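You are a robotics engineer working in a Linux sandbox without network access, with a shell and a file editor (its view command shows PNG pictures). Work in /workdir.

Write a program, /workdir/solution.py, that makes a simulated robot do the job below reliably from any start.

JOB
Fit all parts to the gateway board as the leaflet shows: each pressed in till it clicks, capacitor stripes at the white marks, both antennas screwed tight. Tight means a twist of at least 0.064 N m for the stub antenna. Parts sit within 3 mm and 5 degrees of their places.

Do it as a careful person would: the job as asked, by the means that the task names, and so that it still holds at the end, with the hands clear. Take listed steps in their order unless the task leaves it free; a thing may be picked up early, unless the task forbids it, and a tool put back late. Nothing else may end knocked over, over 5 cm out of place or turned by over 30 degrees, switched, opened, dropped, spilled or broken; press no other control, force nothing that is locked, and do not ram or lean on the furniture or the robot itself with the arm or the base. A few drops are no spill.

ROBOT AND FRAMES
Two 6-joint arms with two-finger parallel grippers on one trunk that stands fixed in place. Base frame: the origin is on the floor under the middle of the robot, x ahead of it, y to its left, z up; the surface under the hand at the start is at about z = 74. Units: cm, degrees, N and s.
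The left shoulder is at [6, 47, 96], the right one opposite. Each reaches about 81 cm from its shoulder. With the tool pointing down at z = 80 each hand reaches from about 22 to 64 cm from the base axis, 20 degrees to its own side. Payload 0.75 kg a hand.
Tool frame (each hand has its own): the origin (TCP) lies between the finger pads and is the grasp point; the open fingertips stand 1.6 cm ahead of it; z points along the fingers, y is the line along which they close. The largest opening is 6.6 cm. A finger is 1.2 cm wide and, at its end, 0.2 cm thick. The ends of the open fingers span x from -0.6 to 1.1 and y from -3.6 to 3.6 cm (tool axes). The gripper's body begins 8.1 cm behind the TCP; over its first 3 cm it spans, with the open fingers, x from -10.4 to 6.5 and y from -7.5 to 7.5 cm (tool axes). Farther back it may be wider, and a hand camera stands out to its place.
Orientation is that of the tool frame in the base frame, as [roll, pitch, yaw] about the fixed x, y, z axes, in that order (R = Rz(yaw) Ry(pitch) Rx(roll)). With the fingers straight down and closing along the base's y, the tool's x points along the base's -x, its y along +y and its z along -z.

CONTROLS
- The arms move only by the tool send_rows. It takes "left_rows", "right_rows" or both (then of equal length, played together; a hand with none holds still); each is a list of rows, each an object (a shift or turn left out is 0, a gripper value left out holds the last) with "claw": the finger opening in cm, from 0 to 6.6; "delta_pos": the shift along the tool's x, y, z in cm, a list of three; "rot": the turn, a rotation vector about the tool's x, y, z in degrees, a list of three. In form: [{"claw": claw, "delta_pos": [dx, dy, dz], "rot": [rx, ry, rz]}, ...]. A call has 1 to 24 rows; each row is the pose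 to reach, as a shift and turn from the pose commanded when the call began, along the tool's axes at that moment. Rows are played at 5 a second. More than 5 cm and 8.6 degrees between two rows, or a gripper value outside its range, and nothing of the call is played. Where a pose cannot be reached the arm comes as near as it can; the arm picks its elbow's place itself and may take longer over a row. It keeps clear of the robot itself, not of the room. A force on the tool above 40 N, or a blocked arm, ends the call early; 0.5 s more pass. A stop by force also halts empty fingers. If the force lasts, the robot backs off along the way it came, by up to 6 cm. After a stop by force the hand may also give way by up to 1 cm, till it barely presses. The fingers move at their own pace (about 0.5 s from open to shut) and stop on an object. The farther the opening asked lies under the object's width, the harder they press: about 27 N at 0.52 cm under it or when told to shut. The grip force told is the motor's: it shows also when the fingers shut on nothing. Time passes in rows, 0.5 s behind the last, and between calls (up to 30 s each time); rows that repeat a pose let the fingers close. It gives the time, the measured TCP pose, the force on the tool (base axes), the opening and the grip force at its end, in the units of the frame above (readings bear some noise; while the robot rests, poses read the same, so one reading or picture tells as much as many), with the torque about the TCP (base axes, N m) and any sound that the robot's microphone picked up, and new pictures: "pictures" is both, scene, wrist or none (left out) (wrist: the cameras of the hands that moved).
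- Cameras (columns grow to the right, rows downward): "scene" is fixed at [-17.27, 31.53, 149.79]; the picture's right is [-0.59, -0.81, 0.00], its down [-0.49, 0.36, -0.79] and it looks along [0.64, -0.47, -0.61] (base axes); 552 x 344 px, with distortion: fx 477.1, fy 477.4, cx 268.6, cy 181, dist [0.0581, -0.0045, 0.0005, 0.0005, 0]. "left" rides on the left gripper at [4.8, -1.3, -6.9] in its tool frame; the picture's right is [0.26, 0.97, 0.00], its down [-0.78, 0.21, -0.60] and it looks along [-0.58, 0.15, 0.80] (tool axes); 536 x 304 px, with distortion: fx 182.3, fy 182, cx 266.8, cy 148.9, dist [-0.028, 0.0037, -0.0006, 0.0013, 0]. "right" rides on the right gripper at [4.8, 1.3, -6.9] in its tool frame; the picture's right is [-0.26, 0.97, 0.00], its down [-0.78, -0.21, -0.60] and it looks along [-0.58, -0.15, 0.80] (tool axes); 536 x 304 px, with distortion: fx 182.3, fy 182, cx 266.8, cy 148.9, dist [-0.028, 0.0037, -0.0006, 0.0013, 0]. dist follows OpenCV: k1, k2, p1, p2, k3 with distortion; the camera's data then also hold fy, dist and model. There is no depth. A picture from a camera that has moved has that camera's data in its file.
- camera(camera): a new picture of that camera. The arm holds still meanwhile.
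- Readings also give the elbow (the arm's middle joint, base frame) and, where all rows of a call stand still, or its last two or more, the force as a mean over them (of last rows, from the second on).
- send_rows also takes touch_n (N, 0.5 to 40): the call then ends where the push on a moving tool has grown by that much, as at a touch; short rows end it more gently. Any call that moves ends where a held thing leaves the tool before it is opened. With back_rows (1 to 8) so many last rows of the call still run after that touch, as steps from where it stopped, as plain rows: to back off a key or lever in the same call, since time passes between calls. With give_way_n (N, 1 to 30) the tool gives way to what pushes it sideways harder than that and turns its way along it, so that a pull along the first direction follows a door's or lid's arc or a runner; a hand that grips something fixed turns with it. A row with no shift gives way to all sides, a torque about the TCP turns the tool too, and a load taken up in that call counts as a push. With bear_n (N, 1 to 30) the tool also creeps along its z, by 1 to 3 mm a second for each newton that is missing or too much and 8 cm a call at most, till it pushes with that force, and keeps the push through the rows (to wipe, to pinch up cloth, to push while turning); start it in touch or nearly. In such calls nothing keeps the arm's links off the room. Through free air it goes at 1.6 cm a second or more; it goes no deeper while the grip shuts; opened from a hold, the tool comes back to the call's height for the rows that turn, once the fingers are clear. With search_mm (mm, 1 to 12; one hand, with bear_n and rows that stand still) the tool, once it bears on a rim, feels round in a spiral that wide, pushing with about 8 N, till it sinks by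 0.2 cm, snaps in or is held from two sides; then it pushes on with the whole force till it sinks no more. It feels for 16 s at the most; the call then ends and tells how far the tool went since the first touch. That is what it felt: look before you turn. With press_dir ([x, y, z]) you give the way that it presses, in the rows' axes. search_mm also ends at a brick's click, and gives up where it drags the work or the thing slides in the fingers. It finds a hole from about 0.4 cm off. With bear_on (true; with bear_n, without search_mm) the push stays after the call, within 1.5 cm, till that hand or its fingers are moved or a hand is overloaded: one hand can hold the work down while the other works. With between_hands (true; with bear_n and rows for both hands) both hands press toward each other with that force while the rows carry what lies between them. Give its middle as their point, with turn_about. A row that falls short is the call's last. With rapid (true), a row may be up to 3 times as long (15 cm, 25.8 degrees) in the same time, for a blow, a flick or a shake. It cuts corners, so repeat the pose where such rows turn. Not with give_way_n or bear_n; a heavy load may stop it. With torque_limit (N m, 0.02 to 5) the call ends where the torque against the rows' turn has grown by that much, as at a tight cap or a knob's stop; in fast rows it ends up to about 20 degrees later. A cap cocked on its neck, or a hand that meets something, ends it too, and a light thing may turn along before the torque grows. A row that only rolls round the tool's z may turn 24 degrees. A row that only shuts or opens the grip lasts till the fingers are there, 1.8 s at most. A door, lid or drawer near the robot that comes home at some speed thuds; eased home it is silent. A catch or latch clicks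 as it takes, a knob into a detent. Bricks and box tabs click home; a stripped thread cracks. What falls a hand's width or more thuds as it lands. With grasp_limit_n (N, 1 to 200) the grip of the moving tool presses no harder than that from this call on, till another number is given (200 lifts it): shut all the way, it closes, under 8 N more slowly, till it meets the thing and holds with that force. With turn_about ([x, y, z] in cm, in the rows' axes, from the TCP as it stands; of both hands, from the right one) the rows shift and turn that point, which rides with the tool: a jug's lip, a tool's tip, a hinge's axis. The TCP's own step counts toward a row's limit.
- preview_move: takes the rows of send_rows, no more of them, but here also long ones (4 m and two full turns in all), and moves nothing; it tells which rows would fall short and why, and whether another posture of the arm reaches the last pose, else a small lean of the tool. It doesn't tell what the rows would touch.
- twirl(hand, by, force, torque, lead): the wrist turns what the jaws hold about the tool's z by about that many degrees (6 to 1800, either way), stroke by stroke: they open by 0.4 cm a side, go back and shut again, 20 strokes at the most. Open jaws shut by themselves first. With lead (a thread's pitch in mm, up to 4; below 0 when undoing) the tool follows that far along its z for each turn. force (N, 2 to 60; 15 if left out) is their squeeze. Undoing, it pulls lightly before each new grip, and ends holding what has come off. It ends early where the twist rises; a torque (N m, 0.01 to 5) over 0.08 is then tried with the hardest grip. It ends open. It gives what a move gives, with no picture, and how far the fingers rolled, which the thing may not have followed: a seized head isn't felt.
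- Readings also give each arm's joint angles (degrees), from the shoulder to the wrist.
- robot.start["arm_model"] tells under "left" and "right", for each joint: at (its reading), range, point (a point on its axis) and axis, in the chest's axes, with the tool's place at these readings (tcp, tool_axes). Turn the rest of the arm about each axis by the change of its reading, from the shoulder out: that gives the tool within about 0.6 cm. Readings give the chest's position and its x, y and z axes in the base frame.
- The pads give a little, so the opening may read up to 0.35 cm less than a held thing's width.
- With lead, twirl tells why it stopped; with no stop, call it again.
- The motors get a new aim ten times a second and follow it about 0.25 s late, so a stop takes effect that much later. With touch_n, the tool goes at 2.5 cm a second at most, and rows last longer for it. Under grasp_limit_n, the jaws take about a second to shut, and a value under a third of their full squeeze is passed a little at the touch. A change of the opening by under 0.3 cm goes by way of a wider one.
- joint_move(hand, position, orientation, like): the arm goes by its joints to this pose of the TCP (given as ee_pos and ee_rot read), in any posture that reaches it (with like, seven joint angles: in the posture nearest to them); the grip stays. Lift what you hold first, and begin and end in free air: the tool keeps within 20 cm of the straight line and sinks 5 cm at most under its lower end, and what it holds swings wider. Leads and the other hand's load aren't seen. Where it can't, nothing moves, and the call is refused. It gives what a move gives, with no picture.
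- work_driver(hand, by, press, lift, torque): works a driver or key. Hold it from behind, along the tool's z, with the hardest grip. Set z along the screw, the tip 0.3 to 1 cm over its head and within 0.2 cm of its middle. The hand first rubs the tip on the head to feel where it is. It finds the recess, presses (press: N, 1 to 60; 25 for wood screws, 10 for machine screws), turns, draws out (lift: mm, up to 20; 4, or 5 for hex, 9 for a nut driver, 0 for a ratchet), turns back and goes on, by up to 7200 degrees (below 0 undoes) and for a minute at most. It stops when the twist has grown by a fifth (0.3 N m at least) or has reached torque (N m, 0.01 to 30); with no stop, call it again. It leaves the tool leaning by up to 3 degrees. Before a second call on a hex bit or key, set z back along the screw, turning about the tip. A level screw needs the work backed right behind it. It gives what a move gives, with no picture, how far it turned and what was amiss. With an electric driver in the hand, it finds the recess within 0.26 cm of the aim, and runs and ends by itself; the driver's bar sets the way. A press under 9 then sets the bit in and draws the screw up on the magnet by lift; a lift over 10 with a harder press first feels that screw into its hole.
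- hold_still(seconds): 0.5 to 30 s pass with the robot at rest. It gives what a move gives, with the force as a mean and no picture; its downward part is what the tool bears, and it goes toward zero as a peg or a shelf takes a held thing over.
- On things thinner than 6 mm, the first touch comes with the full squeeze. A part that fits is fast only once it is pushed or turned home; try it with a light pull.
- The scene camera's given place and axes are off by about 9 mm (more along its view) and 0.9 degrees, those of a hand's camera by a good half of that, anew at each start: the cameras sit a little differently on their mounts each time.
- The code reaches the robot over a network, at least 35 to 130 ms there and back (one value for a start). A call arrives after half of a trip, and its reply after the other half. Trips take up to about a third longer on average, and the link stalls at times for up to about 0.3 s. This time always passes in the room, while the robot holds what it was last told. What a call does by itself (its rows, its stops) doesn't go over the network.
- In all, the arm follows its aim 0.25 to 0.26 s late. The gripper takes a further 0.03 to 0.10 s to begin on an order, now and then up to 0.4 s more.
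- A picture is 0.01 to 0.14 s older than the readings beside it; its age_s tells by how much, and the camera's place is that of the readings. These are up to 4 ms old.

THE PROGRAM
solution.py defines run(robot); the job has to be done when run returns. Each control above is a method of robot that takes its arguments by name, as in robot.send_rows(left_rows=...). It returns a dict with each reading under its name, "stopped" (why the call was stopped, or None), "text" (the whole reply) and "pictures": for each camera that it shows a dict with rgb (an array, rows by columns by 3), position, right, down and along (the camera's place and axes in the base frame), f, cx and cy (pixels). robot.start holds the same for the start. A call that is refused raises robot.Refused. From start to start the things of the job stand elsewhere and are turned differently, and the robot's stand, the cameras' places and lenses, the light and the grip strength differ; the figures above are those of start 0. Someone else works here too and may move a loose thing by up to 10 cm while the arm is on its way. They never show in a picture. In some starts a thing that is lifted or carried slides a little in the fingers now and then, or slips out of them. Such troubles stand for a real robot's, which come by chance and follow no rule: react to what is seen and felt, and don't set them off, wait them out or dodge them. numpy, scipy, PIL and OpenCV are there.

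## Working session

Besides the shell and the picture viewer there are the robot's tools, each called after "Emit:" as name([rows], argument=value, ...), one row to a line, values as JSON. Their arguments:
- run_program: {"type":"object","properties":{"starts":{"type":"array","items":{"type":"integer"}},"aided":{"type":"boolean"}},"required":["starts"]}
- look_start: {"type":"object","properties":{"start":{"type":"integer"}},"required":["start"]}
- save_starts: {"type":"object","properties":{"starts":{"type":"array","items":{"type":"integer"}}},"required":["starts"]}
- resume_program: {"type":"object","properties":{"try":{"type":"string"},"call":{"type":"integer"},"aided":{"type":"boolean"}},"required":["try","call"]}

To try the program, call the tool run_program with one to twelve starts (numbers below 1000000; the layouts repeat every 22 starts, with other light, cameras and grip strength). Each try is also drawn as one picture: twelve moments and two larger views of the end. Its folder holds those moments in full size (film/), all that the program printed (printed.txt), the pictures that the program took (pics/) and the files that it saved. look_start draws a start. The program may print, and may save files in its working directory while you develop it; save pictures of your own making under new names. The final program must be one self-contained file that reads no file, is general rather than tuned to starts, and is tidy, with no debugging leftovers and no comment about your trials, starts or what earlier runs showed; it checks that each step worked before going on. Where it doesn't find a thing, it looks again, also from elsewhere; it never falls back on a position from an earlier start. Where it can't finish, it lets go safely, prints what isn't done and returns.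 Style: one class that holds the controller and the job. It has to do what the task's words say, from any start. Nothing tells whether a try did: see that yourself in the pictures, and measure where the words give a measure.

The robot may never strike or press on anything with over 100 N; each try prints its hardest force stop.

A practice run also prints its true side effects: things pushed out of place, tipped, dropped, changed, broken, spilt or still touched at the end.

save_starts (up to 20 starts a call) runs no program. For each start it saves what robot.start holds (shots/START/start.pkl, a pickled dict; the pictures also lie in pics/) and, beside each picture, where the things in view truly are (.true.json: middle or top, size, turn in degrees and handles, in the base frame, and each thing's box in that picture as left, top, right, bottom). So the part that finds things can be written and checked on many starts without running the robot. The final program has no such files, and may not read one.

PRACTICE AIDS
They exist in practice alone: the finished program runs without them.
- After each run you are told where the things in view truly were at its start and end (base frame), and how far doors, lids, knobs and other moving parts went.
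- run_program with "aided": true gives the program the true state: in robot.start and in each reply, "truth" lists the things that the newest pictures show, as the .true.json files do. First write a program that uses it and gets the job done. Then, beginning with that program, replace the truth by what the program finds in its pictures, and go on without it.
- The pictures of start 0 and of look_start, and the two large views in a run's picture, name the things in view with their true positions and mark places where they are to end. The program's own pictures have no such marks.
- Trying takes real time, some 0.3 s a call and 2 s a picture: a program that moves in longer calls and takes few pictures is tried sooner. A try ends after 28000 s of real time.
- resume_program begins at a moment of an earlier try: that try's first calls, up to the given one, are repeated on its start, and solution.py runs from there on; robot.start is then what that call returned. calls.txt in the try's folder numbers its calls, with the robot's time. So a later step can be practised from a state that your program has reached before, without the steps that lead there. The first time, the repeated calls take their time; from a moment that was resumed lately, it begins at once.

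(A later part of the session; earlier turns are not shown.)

```bash
cd /workdir; cat src/e_plan.py src/m_motion.py
```

```text
# ---------------------------------------------------------------- ways to hold a part

FINGERTIP = np.array([0.37, 0, 1.55])
# Points on a finger's gripping face, counted from the fingertip, and the area that each stands for.
PAD = np.array([(x * (0.48 + 0.25 * back) - 0.08 * back, 0, -back) for back in np.arange(0.05, 1.6, 0.15)
                for x in np.linspace(-0.86, 0.86, 7)])
PAD_AREA = 0.021 * (1 - 0.5 * PAD[:, 2]) * np.exp(PAD[:, 2] / 1.2)
TIP_SKIN = FINGER_SKIN[FINGER_SKIN[:, 2] > -1]
# The point between the pads with which an antenna is turned, and its height and width at the nut and at the rod.
STROKE_GRIP = np.array([0.33, 0, 1.15])
ANTENNA_GRIPS = ((0.55, 1.3), (2.2, 1.0))
STROKE_OPENING, STROKE_STEP = 2.4, 8
THREAD_TURNS = 2.9
# By how much the twist must grow (N m) for an antenna to count as tight.
TIGHT_TWIST = 0.1
# What it costs to lay a part down and take it up anew, against the cost of an awkward grasp.
REGRASP_TOLL = 7
# And what it costs on top of that to stand it on its narrow foot.
TOPPLE_TOLL = 8
# Sideways shifts that help a pressed part slide down the bevel of its socket.
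WIGGLE = 0.08 * np.array([EX, -EX, EY, -EY, 0 * EZ])
TIME_LIMIT = 7200


def grasps_of(kind):
    """The ways to hold a part: each has the tool's axes, a width, and rated places for the tool (part's frame)."""
    if kind.grasps is None:
        kind.grasps = []
        for heading in range(0, 360, 15 if kind.cylinder else 90):
            spin = about(EZ, heading)
            low, high = (pick(kind.bulk[0].vertices @ spin, 0) for pick in (np.min, np.max))
            middle, half = (low + high) / 2, (high - low) / 2
            half[0] = 0.3 if kind.cylinder else half[0]
            spans = [np.arange(-int(reach / 0.12), int(reach / 0.12) + 1) * 0.12 for reach in half[::2] + 0.6]
            tips = np.array([(u, 0, z) for u in spans[0] for z in spans[1]])
            for lean in range(-180, 180, 15 if kind.cylinder else 10):
                axes = about(EY, lean) @ DOWN
                spots = tips[:, None] + PAD @ axes.T
                weights = np.clip((half[::2] - np.abs(spots[..., ::2])) / 0.1, 0, 1).prod(2) * PAD_AREA
                area = weights.sum(1) + 1e-6
                centre = (weights[..., None] * spots).sum(1) / area[:, None]
                cost = (8 * np.maximum(1 - area / min(0.8, half[0] * 1.6), 0) ** 2 + 0.6 * np.abs(centre[:, 2])
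                        + (30 if kind.cylinder else 7) * np.abs(centre[:, 0]) + 5 * np.maximum(np.abs(tips[:, 2]) - half[2] + 0.2, 0))
                good = np.nonzero((area > 0.09) & (cost < 9))[0]
                kind.grasps.append(Record(axes=spin @ axes, width=2 * half[1], cost=cost[good],
                                          places=(middle + tips[good] - axes @ FINGERTIP) @ spin.T))
    return kind.grasps


def tip_costs(grasp, place, obstacles, floor_gap):
    """For each place of a grasp, how badly the fingertips lack room round a part that has this pose."""
    tools = place @ pose(grasp.places, grasp.axes)
    tips = TIP_SKIN + (grasp.width / 2 + 0.25) * EY
    room = clearance(tools, np.r_[tips, tips @ MIRROR], np.zeros(2 * len(tips)), obstacles, 0.4)
    return np.where(room < floor_gap, np.inf, 12 * (0.4 - room) ** 2 + 2 * (0.4 - room))


def askew_cost(kind, holds):
    """How unsure holds are that need not be square to a part: by their skew and by the pads' share on its body."""
    body, closing = kind.bulk[0], holds[:, :3, 1]
    squareness = closing @ body.planes[:, :3].T
    face = body.planes[squareness.argmax(1)]
    spots = apply(holds, FINGERTIP + PAD) @ body.planes[:, :3].T + body.planes[:, 3]
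    reach = -spots / np.where(np.abs(squareness) < 1e-6, 1e-6, squareness)[:, None]
    chords = (np.where(squareness[:, None] > -1e-6, reach, np.inf).min(2)
              - np.where(squareness[:, None] > -1e-6, -np.inf, reach).max(2))
    width = np.ptp(face[:, :3] @ body.vertices.T, axis=1)[:, None]
    area = (np.clip(4 * (chords / width - 0.6), 0, 1) * PAD_AREA).sum(1)
    off_middle = (inverse(holds) @ np.r_[body.vertices.mean(0), 1])[:, :3] - FINGERTIP + 0.4 * EZ
    return ((slant(-squareness.max(1)[:, None] * EZ) / 18) ** 2 + 25 * np.maximum(1 - area / 0.7, 0) ** 2
            + 2 * np.linalg.norm(off_middle[:, ::2], axis=1) + 3 * closing[:, 2] ** 2)


def way_in(tool):
    """The direction nearest to straight up in which open fingers slide off what lies between them."""
    return unit(EZ - tool[2, 1] * tool[:3, 1])


def cheapest_route(costs, goals, toll):
    """The carries (hand, grasp, from, to) from placement 0 to a goal; costs holds [hand, placement, grasp]."""
    onward = np.where(goals, 0, np.inf)
    levels = []
    for _ in range(4):
        ends = costs + onward[:, None]
        totals = costs + ends.min(1, keepdims=True)
        levels.append((totals, ends))
        onward = np.where(goals, np.inf, totals.min((0, 2)) + toll)
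        onward[0] = np.inf
    best = [totals[:, 0].min() for totals, _ in levels]
    if np.isinf(min(best)):
        return None
    route, at = [], 0
    for totals, ends in levels[np.argmin(best)::-1]:
        hand, grasp = np.unravel_index(totals[:, at].argmin(), totals[:, at].shape)
        route.append((hand, grasp, at, ends[hand, :, grasp].argmin()))
        at = route[-1][3]
    return route


# ---------------------------------------------------------------- the controller and the job

class GatewayAssembler:
    """Drives both arms, keeps a calibrated picture of the bench and fits the parts one by one."""

    def __init__(self, robot):
        self.robot = robot
        self.rng = np.random.default_rng(0)
        self.arms = {hand: Record(command=None, in_step=False, claw=OPEN, offsets=np.zeros(6), base=np.eye(4),
                                  mount=MOUNT[hand], mount_fits=[], board_fits=[], lag_data=[], lag=LAG_PRIOR.copy(),
                                  trim=np.zeros(6), masks={}, held=None, mat_colours=[], grip_middles=[0, 0])
                     for hand in HANDS}
        self.station = self.board = self.leaflet = None
        self.parts, self.sounds, self.vacated, self.setbacks = [], [], [], []
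        self.calibration = np.zeros(36)
        self.take(robot.start)
        for arm in self.arms.values():
            arm.command = arm.reading

    # ------------------------------------------------------------ readings and motion

    def take(self, reply):
        """Notes the readings of a reply."""
        self.reply = reply
        lines = " ".join(line for line in reply.get("text", "").splitlines() if line.startswith("heard"))
        self.heard = re.findall("snap|pop", lines)
        self.sounds += self.heard
        for hand, arm in self.arms.items():
            axes = Rotation.from_euler("xyz", reply[hand + "_ee_rot"], degrees=True).as_matrix()
            arm.reading = pose(reply[hand + "_ee_pos"], axes)
            coarse = np.delete(reply[hand + "_joint angles"], 2) * JOINT_SIGN[hand] - JOINT_ZERO
            exact = joints_near(hand, arm.reading, coarse)
            arm.q = exact if np.abs(exact - coarse).max() < 1.5 else coarse
            arm.width = reply[hand + "_grip_width"]
            arm.force = np.array(reply.get(hand + "_mean force") or reply[hand + "_wrist_force"], float)
        return reply

    def moved(self, hand, reply, command):
        """Notes the outcome of a move; one that was stopped or that lost the held part is trouble."""
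        arm = self.arms[hand]
        self.take(reply)
        arm.command = command
        if reply["stopped"]:
            arm.trim = np.zeros(6)
            arm.command, arm.in_step = forward(hand, self.aim_for(hand, arm.q, 0)), False
        if arm.held and arm.width < max(arm.held.gripped - 0.45, arm.held.gripped / 2):
            self.place_of(arm.held)
            self.forget(arm.held)
            arm.held = None
            raise Trouble("the %s hand lost its part" % hand)
        if "pop" in self.heard and not arm.held:
            self.note_pop(hand)
        if reply["stopped"]:
            raise Trouble("the %s arm was stopped: %s" % (hand, reply["stopped"]))

    def tool_at(self, hand, q):
        arm = self.arms[hand]
        return arm.base @ forward(hand, q + arm.offsets)

    def tool(self, hand):
        """Where the tool truly is."""
        return self.tool_at(hand, self.arms[hand].q)

    def joints_for(self, hand, tool, like):
        """The joint readings at which the tool truly has this pose."""
        arm = self.arms[hand]
        return joints_near(hand, inverse(arm.base) @ tool, like + arm.offsets) - arm.offsets

    def aim_for(self, hand, q, travel):
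        """The joint command that comes to rest at q after this travel, against weight and friction."""
        arm = self.arms[hand]
        return q + arm.trim - (arm.lag * lag_terms(q, np.clip(np.ones(6) * travel / 0.15, -1, 1))).sum(1)

    def learn_lag(self, hand, aim, travel):
        """Refits the model of how far each joint trails its command."""
        arm = self.arms[hand]
        arm.lag_data = arm.lag_data[-80:] + [(lag_terms(arm.q, np.sign(travel)), arm.q - aim, np.abs(travel) > 1)]
        terms, lags, moved = (np.array(column) for column in zip(*arm.lag_data))
        for j in range(6):
            use = moved[:, j] & (np.abs(lags[:, j] - terms[:, j] @ LAG_PRIOR[j]) < 1.5)
            a, b = terms[use, j], lags[use, j]
            arm.lag[j] = np.linalg.solve(a.T @ a + 2 * np.eye(4), a.T @ b + 2 * LAG_PRIOR[j])

    def send(self, hand, commands, claw=None, look=False):
        """Plays commanded poses as rows, with more between where the steps are long; with look, gives the view at the end."""
        arm = self.arms[hand]
        if claw is not None:
            arm.claw = float(np.clip(claw, 0, OPEN))
        poses = [arm.command]
        for command in commands:
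            start, step = poses[-1], difference(command, poses[-1])
            count = int(max(np.linalg.norm(step[:3]) / 4.8, np.linalg.norm(step[3:]) / 8.4)) + 1
            poses += [nudged(start, step * i / count) for i in range(1, count)] + [command]
        batches = np.array_split(poses[1:], (len(poses) + 22) // 24)
        for batch in batches:
            rows = [{"claw": arm.claw, "delta_pos": step[:3, 3].tolist(), "rot": turn_vector(step[:3, :3]).tolist()}
                    for step in inverse(arm.command) @ batch]
            pictures = "wrist" if look and batch is batches[-1] else "none"
            self.moved(hand, self.robot.send_rows(**{hand + "_rows": rows}, pictures=pictures), batch[-1])
        return self.view_of(hand) if look else None

    def follow(self, hand, path, free=True, force=None, **options):
        """Moves through joint readings and eases into the last; what it misses that by in free air trims later commands."""
        arm = self.arms[hand]
        last = path[-1] - [arm.q, *path][-2]
        size = np.abs(last * JOINT_LEVERS).max()
        path = [*path[:-1], *(path[-1] - last * left / size for left in (1.4, 0.3) if size > 1.6 * left), path[-1]]
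        length = np.linalg.norm(np.diff([arm.q, *path], axis=0) * JOINT_LEVERS, axis=1).sum()
        arm.trim = arm.trim * np.exp(-length / 4)
        aims, travel = [], np.zeros(6)
        for before, q in zip([arm.q, *path], path):
            travel = np.where(travel * (q - before) > 0, travel, 0) + q - before
            aims.append(self.aim_for(hand, q, travel) + (self.wind_up(hand, q, *force) if force else 0))
        view = self.send(hand, forward(hand, np.array(aims)), **options)
        if free and arm.in_step and length > 2:
            self.learn_lag(hand, aims[-1], travel)
        if free:
            arm.trim = np.clip(arm.trim + (0.4 if length > 2 else 0.7) * (path[-1] - arm.q), -0.6, 0.6)
        return view

    def straight_path(self, hand, q, goal, stride):
        """Joint readings along a straight line from q to a true pose, or None if the arm cannot follow it."""
        start = self.tool_at(hand, q)
        step = difference(goal, start)
        count = int(np.ceil(max(np.linalg.norm(step[:3]) / stride, np.linalg.norm(step[3:]) / 5.5, 0.01)))
        path = [q]
        for i in range(1, count + 1):
            path.append(self.joints_for(hand, nudged(start, step * i / count), path[-1]))
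        path = np.array(path)
        if np.isnan(path).any() or np.abs(np.diff(path, axis=0)).max() > 20 or joint_room(path[1:]).min() < -5:
            return None
        return path[1:]

    def slopes(self, hand, q, inner):
        """How a frame that rides on the tool shifts and turns for a degree of each joint."""
        return difference(self.tool_at(hand, q + 0.01 * np.eye(6)) @ inner, self.tool_at(hand, q) @ inner).T * 100

    def small_change(self, hand, goal, inner, level=False):
        """The joint changes that take a frame on the tool to a goal; the wrist stands in for large joints that would barely move."""
        arm = self.arms[hand]
        change = self.joints_for(hand, goal @ inverse(inner), arm.q) - arm.q
        if np.isnan(change).any():
            raise Trouble("the %s hand cannot reach its goal" % hand)
        still = np.abs(change) < np.array([0.25, 0.1, 0.3, 0, 0, 0]) * (1 + 4 * level)
        slopes = self.slopes(hand, arm.q, inner) * np.array([1, 1, 0.05 if level else 0.4, 0.02, 0.02, 0.02])[:, None]
        change[~still] += np.linalg.lstsq(slopes[:, ~still], slopes[:, still] @ change[still], rcond=None)[0]
        return np.where(still, 0, change)

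    def creep(self, hand, goal, inner, level=False, **options):
        """A short, exact move of a frame that rides on the tool."""
        change = self.small_change(hand, goal, inner, level)
        count = int(np.linalg.norm((goal - self.tool(hand) @ inner)[:3, 3]) / 0.8) + 1
        return self.follow(hand, self.arms[hand].q + np.outer(np.arange(1, count + 1) / count, change), **options)

    def line_up(self, hand, goal, inner, tolerance, way=EZ, **options):
        """Brings a frame that rides on the tool onto the line that runs this way through its goal, at the height that it has."""
        for attempt in range(4):
            error = (goal - self.tool(hand) @ inner)[:3, 3]
            drop = way * error[2] / way[2]
            if np.linalg.norm(error - drop) < tolerance * (1 + attempt / 3):
                break
            self.creep(hand, shifted(goal, -drop), inner, level=np.linalg.norm(error - drop) < 0.35, **options)

    def dip(self, hand, inner, height, **options):
        """Takes a frame on the tool up or down to a height by the shoulder alone, whose arc is known exactly."""
        q, rise = self.arms[hand].q, height - (self.tool(hand) @ inner)[2, 3]
        return self.follow(hand, [q + np.eye(6)[1] * rise / self.slopes(hand, q, inner)[2, 1]], **options)

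    def hop(self, hand, inner, height):
        """Lifts a frame on the tool off what it touches, to at least this height."""
        for more in (0.1, 0.2, 0.35, 0.5):
            if (self.tool(hand) @ inner)[2, 3] < height:
                self.dip(hand, inner, height + more, free=False)

    def touch_down(self, hand, goal, inner, beyond):
        """Lowers a frame on the tool through its goal and that much farther."""
        self.line_up(hand, goal, inner, 0.035, self.slopes(hand, self.arms[hand].q, inner)[:3, 1])
        self.dip(hand, inner, goal[2, 3] - beyond, free=False)

    def wind_up(self, hand, q, inner, force):
        """By how much each joint's command must lead for a frame on the tool to push with this force."""
        return np.degrees(np.degrees(force @ self.slopes(hand, q, inner)[:3]) / 100 / JOINT_STIFFNESS)

    def bear(self, hand, inner, force, shifts=((0, 0, 0),)):
        """Presses with a frame that rides on the tool, while the wrist shifts it sideways from where it is."""
        arm = self.arms[hand]
        slopes, push = self.slopes(hand, arm.q, inner), self.wind_up(hand, arm.q, inner, force)
        sideways = np.linalg.pinv(slopes[:, 3:] * np.array([1, 1, 0.05, 0.02, 0.02, 0.05])[:, None])[:, :3]
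        path = arm.q + np.c_[np.zeros((len(shifts), 3)), np.array(shifts) @ sideways.T]
        steps = np.diff(path, axis=0, prepend=[arm.q])
        aims = np.array([self.aim_for(hand, q, np.r_[push[:3], step[3:]]) for q, step in zip(path, steps)]) + push
        self.send(hand, forward(hand, np.r_[[(joints_near(hand, arm.command, arm.q) + aims[0]) / 2], aims]))

    def swing(self, hand, q):
        """Goes by the joints to these joint readings."""
        arm = self.arms[hand]
        travel, arm.trim = q - arm.q, np.zeros(6)
        aim = self.aim_for(hand, q, travel)
        command = forward(hand, aim)
        angles = Rotation.from_matrix(command[:3, :3]).as_euler("xyz", degrees=True)
        like = np.insert((aim + JOINT_ZERO) * JOINT_SIGN[hand], 2, 0.0)
        self.moved(hand, self.robot.joint_move(hand=hand, position=command[:3, 3].tolist(), orientation=angles.tolist(),
                                               like=like.tolist()), command)
        arm.in_step = True
        self.learn_lag(hand, aim, travel)

    def obstacles(self, without=None):
        """Everything that the hands must keep clear of."""
        things = [placed(PLINTH, np.eye(4)), placed(LEAFLET, self.leaflet)]
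        things += [placed(body, self.station) for body in CARRIER + TRAYS + POCKETS + WALLS]
        things += [placed(body, self.board) for body in FIXTURES]
        return things + [placed(body, part.place) for part in self.parts if part is not without and part.state != "held"
                         for body in part.kind.bulk]

    def hand_points(self, hand, width=None):
        """Points on a hand and on what it holds, and the room that each should keep."""
        arm = self.arms[hand]
        points, margins = hand_skin(arm.mount, arm.width if width is None else width)
        load = apply(arm.held.in_hand, skin(arm.held.kind.hull, 0.8)) if arm.held else np.zeros((0, 3))
        return np.r_[points, load], np.r_[margins, np.zeros(len(load))]

    def posture(self, hand, tools):
        """The joint readings best suited for true tool poses, and the room that they leave the joints."""
        arm = self.arms[hand]
        both = postures(hand, inverse(arm.base) @ tools) - arm.offsets
        room = joint_room(both)
        merit = np.where(room < 0, -999, np.minimum(room, 15) - 0.1 * np.abs(np.nan_to_num(both[..., 3])))
        best = merit.argmax(-1)[..., None]
        return np.take_along_axis(both, best[..., None], -2)[..., 0, :], np.take_along_axis(room, best, -1)[..., 0]

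    def rise(self, hand, q, height, stride=3.0):
        """Joint readings on the way up from q until the tool is at this height: straight, or by the shoulder."""
        tool = self.tool_at(hand, q)
        climb = height - tool[2, 3]
        if climb < 0.05:
            return np.array([q])
        path = self.straight_path(hand, q, shifted(tool, climb * way_in(tool) / way_in(tool)[2]), stride)
        if path is None:
            lever = np.linalg.norm((tool[:3, 3] - SHOULDER[hand])[:2])
            path = q - np.outer(np.linspace(0, np.degrees(climb / lever), int(climb / 3) + 2)[1:], np.eye(6)[1])
        return np.r_[[q], path]

    def find_way(self, hand, q):
        """Joint readings up from the present ones, across, and down to q, as low and direct as the obstacles allow."""
        arm = self.arms[hand]
        points, obstacles = self.hand_points(hand), self.obstacles()
        best = (0.3, None)
        for tuck, height in itertools.product((0, 0.5, 1), (0, 8, 11, 14, 17, 20, 24, 28, 34)):
            up, down = (self.rise(hand, end, TABLE_HEIGHT + height) for end in (arm.q, q))
            corners = [up[-1], *(end[-1] + tuck * TUCKING * (PARKED - end[-1]) for end in (up, down) if tuck), down[-1]]
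            across = np.concatenate([np.linspace(a, b, int(np.abs(b - a).max() / 3) + 2) for a, b in zip(corners, corners[1:])])
            tools = self.tool_at(hand, across)
            wanted = np.minimum(1 + np.minimum(*(np.abs(across - across[i]).max(1) for i in (0, -1))) / 8, 2.5)
            if clearance(tools[::4], *points, obstacles, 1.0).min() > best[0]:
                room = (clearance(tools, *points, obstacles, 2.5) / wanted).min()
                best = max(best, (room, (up[1:], corners, down[-2::-1])), key=lambda way: way[0])
                if room >= 1:
                    break
        if best[1] is None:
            raise Trouble("no free way for the %s hand" % hand)
        return best[1]

    def travel(self, hand, q, onward=(), **options):
        """Goes to joint readings, and then on along a path; after a stop, a move by the joints first settles the command."""
        path, corners, down = (list(piece) for piece in self.find_way(hand, q))
        if not self.arms[hand].in_step:
            self.follow(hand, path or corners[:1])
            path = []
            with contextlib.suppress(self.robot.Refused):
                self.swing(hand, corners[0])
        for a, b in zip(corners, corners[1:]):
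            steps = np.abs(difference(*(forward(hand, np.linspace(a, b, 21))[s] for s in (np.s_[1:], np.s_[:-1]))))
            count = 20 * max(np.linalg.norm(steps[:, :3], axis=1).max() / 4.2, np.linalg.norm(steps[:, 3:], axis=1).max() / 7.8)
            path += list(np.linspace(a, b, int(count) + 2)[1:])
        return self.follow(hand, path + down + list(onward), **options)

    def park(self, hand):
        """Takes an arm out of the other one's way."""
        if np.abs(self.arms[hand].q - PARKED).max() > 3:
            self.travel(hand, PARKED)

    def use(self, hand):
        self.park(HANDS[hand == "left"])

    def rest(self, hand, claw=None, **options):
        """Leaves the arm at ease where it is; the fingers may get another opening."""
        return self.send(hand, [forward(hand, self.aim_for(hand, self.arms[hand].q, 0))], claw, **options)
```

```bash
cd /workdir; cat src/n_calibrate.py src/o_find.py
```

```text
    # ------------------------------------------------------------ pictures and calibration

    def view_of(self, hand):
        """The hand camera's picture in the last reply."""
        arm, picture = self.arms[hand], self.reply["pictures"][hand]
        view = Record(hand=hand, rgb=picture["rgb"].astype(np.float32), lens=lens_of(picture), q=arm.q.copy(),
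                      width=arm.width)
        self.place_view(view)
        return view

    def place_view(self, view):
        """Gives a view its camera pose and finger mask by the present calibration."""
        arm = self.arms[view.hand]
        view.tool = self.tool_at(view.hand, view.q)
        view.camera = view.tool @ arm.mount
        key = (round(view.width, 1), len(arm.mount_fits))
        if key not in arm.masks:
            arm.masks[key] = finger_distance(view.lens, view.rgb.shape, arm.mount, key[0])
        view.finger_distance = arm.masks[key]
        view.gains = (MAT_COLOUR / np.median(arm.mat_colours or [MAT_COLOUR], 0)).astype(np.float32)
        view.scenery = scenery_of(view, self.station, self.leaflet)
        bench = view.rgb[::4, ::4][(view.scenery[::4, ::4] == 0) & (view.finger_distance[::4, ::4] > 5)]
        mat = bench[(bench[:, 2] > 1.15 * bench[:, 0]) & (bench[:, 1] > 1.05 * bench[:, 0])]
        if len(mat) > 500:
            arm.mat_colours.append(np.median(mat, 0) / np.median(mat[:, 1]))

    def viewpoint(self, hands, target, distances, dislike, ignore=None):
        """The hand and joint readings that best show a point; dislike rates sight lines and joint readings."""
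        options = []
        for hand in hands:
            arm = self.arms[hand]
            for rank, distance in enumerate(distances):
                tools = pose(target - ATTITUDES @ (arm.mount[:3, 3] + distance * SIGHT[hand]), ATTITUDES)
                q, room = self.posture(hand, tools)
                tools, q, room = tools[room > 0], q[room > 0], room[room > 0]
                cost = (dislike(tools[:, :3, :3] @ SIGHT[hand], q) + 8 * rank + 0.04 * np.abs(q - arm.q).sum(1)
                        + np.maximum(8 - room, 0))
                options += zip(cost, [hand] * len(q), q, tools)
        options.sort(key=lambda option: option[0])
        obstacles = self.obstacles()
        screens = [(o.body, o.place) for o in self.obstacles(ignore) if np.linalg.norm(
            np.clip(target, o.low, o.high) - target) < 8]
        for _, hand, q, tool in options[:250]:
            eye = (tool @ self.arms[hand].mount)[:3, 3]
            if (clearance(tool[None], *self.hand_points(hand, OPEN), obstacles, 1.2)[0] >= 1.2
                    and nearest_entry(screens, eye, (target - eye)[None])[0] > 0.97):
                return hand, q
        raise Trouble("no hand can look there")

    def look_from(self, hand, q):
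        self.use(hand)
        view = self.travel(hand, q, look=self.arms[hand].claw == OPEN)
        return view or self.rest(hand, OPEN, look=True)

    def scene_view(self):
        picture = self.robot.camera(camera="scene")["pictures"]["scene"]
        axes = np.c_[picture["right"], picture["down"], picture["along"]]
        return Record(rgb=picture["rgb"].astype(np.float32), lens=lens_of(picture),
                      camera=pose(picture["position"], axes))

    def locate_station(self):
        """Finds the board, its trays and the leaflet roughly, with the arms out of the way."""
        for hand in HANDS:
            self.swing(hand, PARKED)
        view = self.scene_view()
        self.station, value = max((find_station(view, self.rng) for _ in range(2)), key=lambda found: found[1])
        self.board = self.station
        if value < 0.55:
            raise Trouble("the board is not in sight")
        mat = apply(inverse(view.camera) @ self.station, grid((-12, 13), range(-44, 45, 4), TABLE_LEVEL))
        view.rgb *= balance(np.median(sample(view.rgb, project(view.lens, mat)), 0))
        self.leaflet = max((find_leaflet(view, self.station, self.rng) for _ in range(2)), key=lambda f: f[1])[0]

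    def calibrate_arm(self, hand, targets):
        """Looks at the station in many postures of the wrist, and fits the arm's model to what it sees."""
        arm = self.arms[hand]
        tried = [np.full(6, 999.0)]

        def dislike(sights, q):
            apart = np.linalg.norm((q[:, None] - tried) * [1, 1, 1, 1, 1, 0.4], axis=2).min(1)
            return np.maximum(slant(sights) - (40 if arm.board_fits else 20), 0) - 0.5 * np.minimum(apart, 80)

        for target in targets:
            known = len(arm.board_fits)
            distances = (17, 21, 25, 30, 36) if known > 1 else (26, 31, 36)
            _, q = self.viewpoint([hand], apply(self.station, target), distances, dislike)
            tried.append(q)
            view = self.look_from(hand, q)
            if len(arm.mount_fits) < 2:
                self.learn_mount(view)
            spread = (2, 2, 1, 3, 3, 4) if known == 0 else (1, 1, 0.7, 2, 2, 2.5) if known < 3 else (0.3,) * 3 + (0.7,) * 3
            self.learn_board(view, spread)
        if len(arm.board_fits) < 3 or not arm.mount_fits:
            raise Trouble("the %s arm could not be calibrated" % hand)

    def sweep(self, spots, distance):
        """Takes pictures from this distance until all these spots of the bench have been seen."""
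        views = []
        spots = spots[np.argsort(spots[:, 1] + 0.3 * spots[:, 0])]
        while len(spots):
            near = np.linalg.norm((spots - spots[0]) * [1, 0.6, 1], axis=1) < 0.55 * distance
            spin = self.rng.uniform(0, 6, 2)

            def dislike(sights, q):
                return 0.6 * np.abs(slant(sights) - 20) + sights[:, :2] @ spin

            try:
                view = self.look_from(*self.viewpoint(HANDS, spots[near].mean(0), distance + np.array([0, 4, 8]), dislike))
            except (Trouble, self.robot.Refused):
                spots = spots[~near]
                continue
            views.append(view)
            rays = spots - view.camera[:3, 3]
            covered = shows(view, spots, 14) & (slant(unit(rays)) < 52) & (np.linalg.norm(rays, axis=1) < 1.5 * distance)
            spots = spots[~covered] if covered[near].any() else spots[~near]
        return views

    def bench_spots(self):
        """A grid over the part of the bench where loose things can lie."""
        local = grid(np.arange(-30, 25, 3), np.arange(-57, 58, 3), TABLE_LEVEL + 1)
        spots = apply(self.station, local[(np.abs(local[:, :2]) > (8, 13)).any(1)])
        behind = apply(inverse(self.leaflet), spots)
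        return spots[(spots[:, 0] > 21) & ((behind[:, 0] < -1) | (np.abs(behind[:, 1]) > 23))]

    def learn_mount(self, view):
        """Uses the fingers' outlines in a picture for the calibration."""
        arm = self.arms[view.hand]
        fit = measure_mount(view, MOUNT[view.hand], self.rng)
        if fit:
            arm.mount_fits.append(Record(camera=fit.camera, weight=weight_root(fit.information, (0.1,) * 3 + (0.2,) * 3)))
            self.calibrate()
        return fit

    def learn_board(self, view, spread):
        """Uses the board's print in a picture for the calibration; tells whether it was recognised."""
        self.place_view(view)
        back = inverse(self.station)
        fit = measure_board(view, back @ view.camera, spread, self.board_blockers(), self.rng)
        if fit.found < 50 or fit.found < 0.6 * fit.tried:
            return False
        self.arms[view.hand].board_fits.append(
            Record(q=view.q, camera=fit.camera, weight=weight_root(fit.information, (0.03,) * 3 + (0.08,) * 3)))
        self.calibrate()
        self.place_view(view)
        return True

    def board_blockers(self):
        back = inverse(self.board)
        near = [(part.kind.hull, back @ self.place_of(part)) for part in self.parts]
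        return [(body, np.eye(4)) for body in FIXTURES] + [b for b in near if (np.abs(b[1][:2, 3]) < (14, 20)).all()]

    def calibrate(self):
        """Fits the station's place and each arm's joint offsets, base and camera mount to all measurements."""
        def unpack(x):
            station = nudged(self.station, np.insert(x[..., :3], [2, 2, 2], 0, axis=-1))
            return station, {hand: (p[..., :6], base_pose(hand, p[..., 6:12]), nudged(MOUNT[hand], p[..., 12:]))
                             for hand, p in zip(HANDS, (x[..., 3:21], x[..., 21:]))}

        def errors(x):
            station, arms = unpack(x)
            parts = [x[:, :3] / 30, x[:, 3:] / np.tile(CALIBRATION_SPREAD, 2)]
            for hand, (offsets, base, mount) in arms.items():
                parts += [difference(mount, fit.camera) @ fit.weight.T for fit in self.arms[hand].mount_fits]
                parts += [difference(inverse(station) @ base @ forward(hand, fit.q + offsets) @ mount, fit.camera)
                          @ fit.weight.T for fit in self.arms[hand].board_fits]
            return np.hstack(parts)

        x, self.misfit = least_errors(errors, np.r_[np.zeros(3), self.calibration], 5)
        station, arms = unpack(x)
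        self.leaflet = station @ inverse(self.station) @ self.leaflet
        self.station, self.board, self.calibration = station, station, x[3:]
        for hand, arm in self.arms.items():
            arm.offsets, arm.base, arm.mount = arms[hand]

    # ------------------------------------------------------------ finding the parts

    def place_of(self, part):
        """A part's pose; one in a hand goes with that hand."""
        for hand, arm in self.arms.items():
            if arm.held is part:
                part.place = self.tool(hand) @ part.in_hand
        return part.place

    def site_at(self, point, others):
        """What a part near this point can rest on."""
        def near(things, reach):
            return [thing for thing in things if (thing.normals @ point + thing.heights).max() < reach]

        ground = near([placed(body, self.station) for body in TRAYS + CARRIER], 3.5)
        under = [body.high[2] for body in ground if np.isfinite(entry(body.body, apply(inverse(body.place), point + 9 * EZ), -EZ))]
        props = [placed(body, self.station) for body in POCKETS] + [placed(LEAFLET, self.leaflet)]
        props += [placed(part.kind.hull, part.place) for part in others]
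        local = np.abs(apply(inverse(self.station), point)[:2] - (1.5, 0))
        mid_tray = local[0] < 6 and 21 < local[1] < 42
        return Record(floor=max(under, default=TABLE_HEIGHT), ground=ground,
                      may_lean=bool(near(props, 2.8) or (ground and not mid_tray)))

    def patches_at(self, views, point, others, radius=4.2):
        """The pieces round a point of the views that show it best."""
        views = sorted((view for view in views if shows(view, point, 2)),
                       key=lambda view: np.linalg.norm(view.camera[:3, 3] - point) - 12 * shows(view, point, 16))
        patches = [patch_of(view, point, radius, others, [(CARRIER[0], self.station)]) for view in views[:4]]
        return [patch for patch in patches if patch]

    def others(self, part):
        return [other for other in self.parts if other is not part]

    def forget(self, part):
        """Notes that a part has left its place, near which it is to be sought."""
        self.parts = self.others(part)
        self.vacated.append(middle_of(part.kind, part.place) * (1, 1, 0) + (TABLE_HEIGHT + 1) * EZ)

    def is_gone(self, part, views):
        """Whether one of these views shows that a part is not where it was."""
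        patches = self.patches_at(views, middle_of(part.kind, part.place), self.others(part), 3.2)
        return any(most > part.kind.area / 2 and score < -0.15 * most
                   for score, most in (fine_score(part.kind, part.place, [patch]) for patch in patches))

    def perceive(self, views):
        """Brings the list of loose parts in line with these views; gives the parts that are new."""
        for part in [part for part in self.parts if part.state == "loose"]:
            if self.is_gone(part, views):
                self.forget(part)
        found, tried = [], []
        for _ in range(3):
            blobs = sorted((blob for view in views for blob in blobs_in(view, self.parts)), key=lambda b: -b.worth)
            count = len(found)
            for blob in blobs:
                pixel = project(blob.view.lens, apply(inverse(blob.view.camera), blob.point)).astype(int)
                if covered_by(blob.view, found[count:], 0.5)[pixel[1], pixel[0]] or any(
                        blob.colours == old.colours and np.linalg.norm(blob.point - old.point) < 1.2 for old in tried):
                    continue
                tried.append(blob)
                part = self.part_at(blob, views)
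                if part:
                    self.parts.append(part)
                    found.append(part)
            if len(found) == count:
                break
        return found

    def part_at(self, blob, views):
        """The loose part that a blob shows, if any."""
        done = [part.kind for part in self.parts if part.state != "loose"]
        kinds = [kind for kind in MODELS if kind.colour in blob.colours and blob.area < 6 * kind.area
                 and sum(other is kind for other in done) < len(kind.sockets)]
        patches = self.patches_at(views, blob.point, self.parts)
        if not kinds or not patches:
            return None
        fit = recognise(kinds, blob, self.site_at(blob.point, self.parts), patches, self.rng)
        close = sum(patch.scale > 9 for patch in patches)
        corners = apply(inverse(self.station) @ fit.place, fit.kind.hull.vertices)
        unsupported = corners[:, 2].min() > TRAY_LEVEL + 1.2 or (np.abs(corners[:, :2].mean(0)) < (9.2, 14.7)).all()
        if unsupported or fit.score < (0.3 if close else 0.05) * fit.most or fit.most < 0.4 * fit.kind.area:
            return None
        return Record(kind=fit.kind, place=fit.place, flat=fit.flat, match=fit.score / fit.most, state="loose",
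                      examined=close > 1)

    def examine(self, part):
        """Looks at a part closely from two sides, and from more till its telling faces have been seen; gives what it finds there."""
        middle, views, hands, found = middle_of(part.kind, part.place), [], HANDS, []

        def dislike(sights, q):
            if not views:
                return 0.5 * np.abs(slant(sights) - 30) + 8 * sights @ unit(sum(unseen, 0.01 * EZ))
            if len(views) > 1:
                return np.maximum(slant(sights) - 55, 0) + 60 * sights @ unseen[0]
            apart = np.degrees(np.arccos(np.clip(sights @ unit(middle - views[0].camera[:3, 3]), -1, 1)))
            return np.maximum(slant(sights) - 45, 0) - np.minimum(apart, 50)

        while part and len(views) < 4:
            unseen = [face for face in telling_faces(part.kind, part.place)
                      if all(unit(view.camera[:3, 3] - middle) @ face < 0.3 for view in views)]
            if len(views) > 1 and not unseen:
                break
            hand, q = self.viewpoint(hands, middle, (12.5, 14, 16, 19), dislike, part)
            if len(views) > 1 and unit((self.tool_at(hand, q) @ self.arms[hand].mount)[:3, 3] - middle) @ unseen[0] < 0.3:
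                break
            views, hands = views + [self.look_from(hand, q)], [hand]
            if len(views) == 1 and self.is_gone(part, views):
                return self.perceive(views)
            if len(views) > 1:
                self.parts = [other for other in self.others(part) if all(other is not new for new in found) and (
                    other.state != "loose" or other.examined or np.linalg.norm(middle_of(other.kind, other.place) - middle) > 5)]
                found = self.perceive(views)
                part = next((new for new in found if np.linalg.norm(middle_of(new.kind, new.place) - middle) < 1.5), None)
        return found
```

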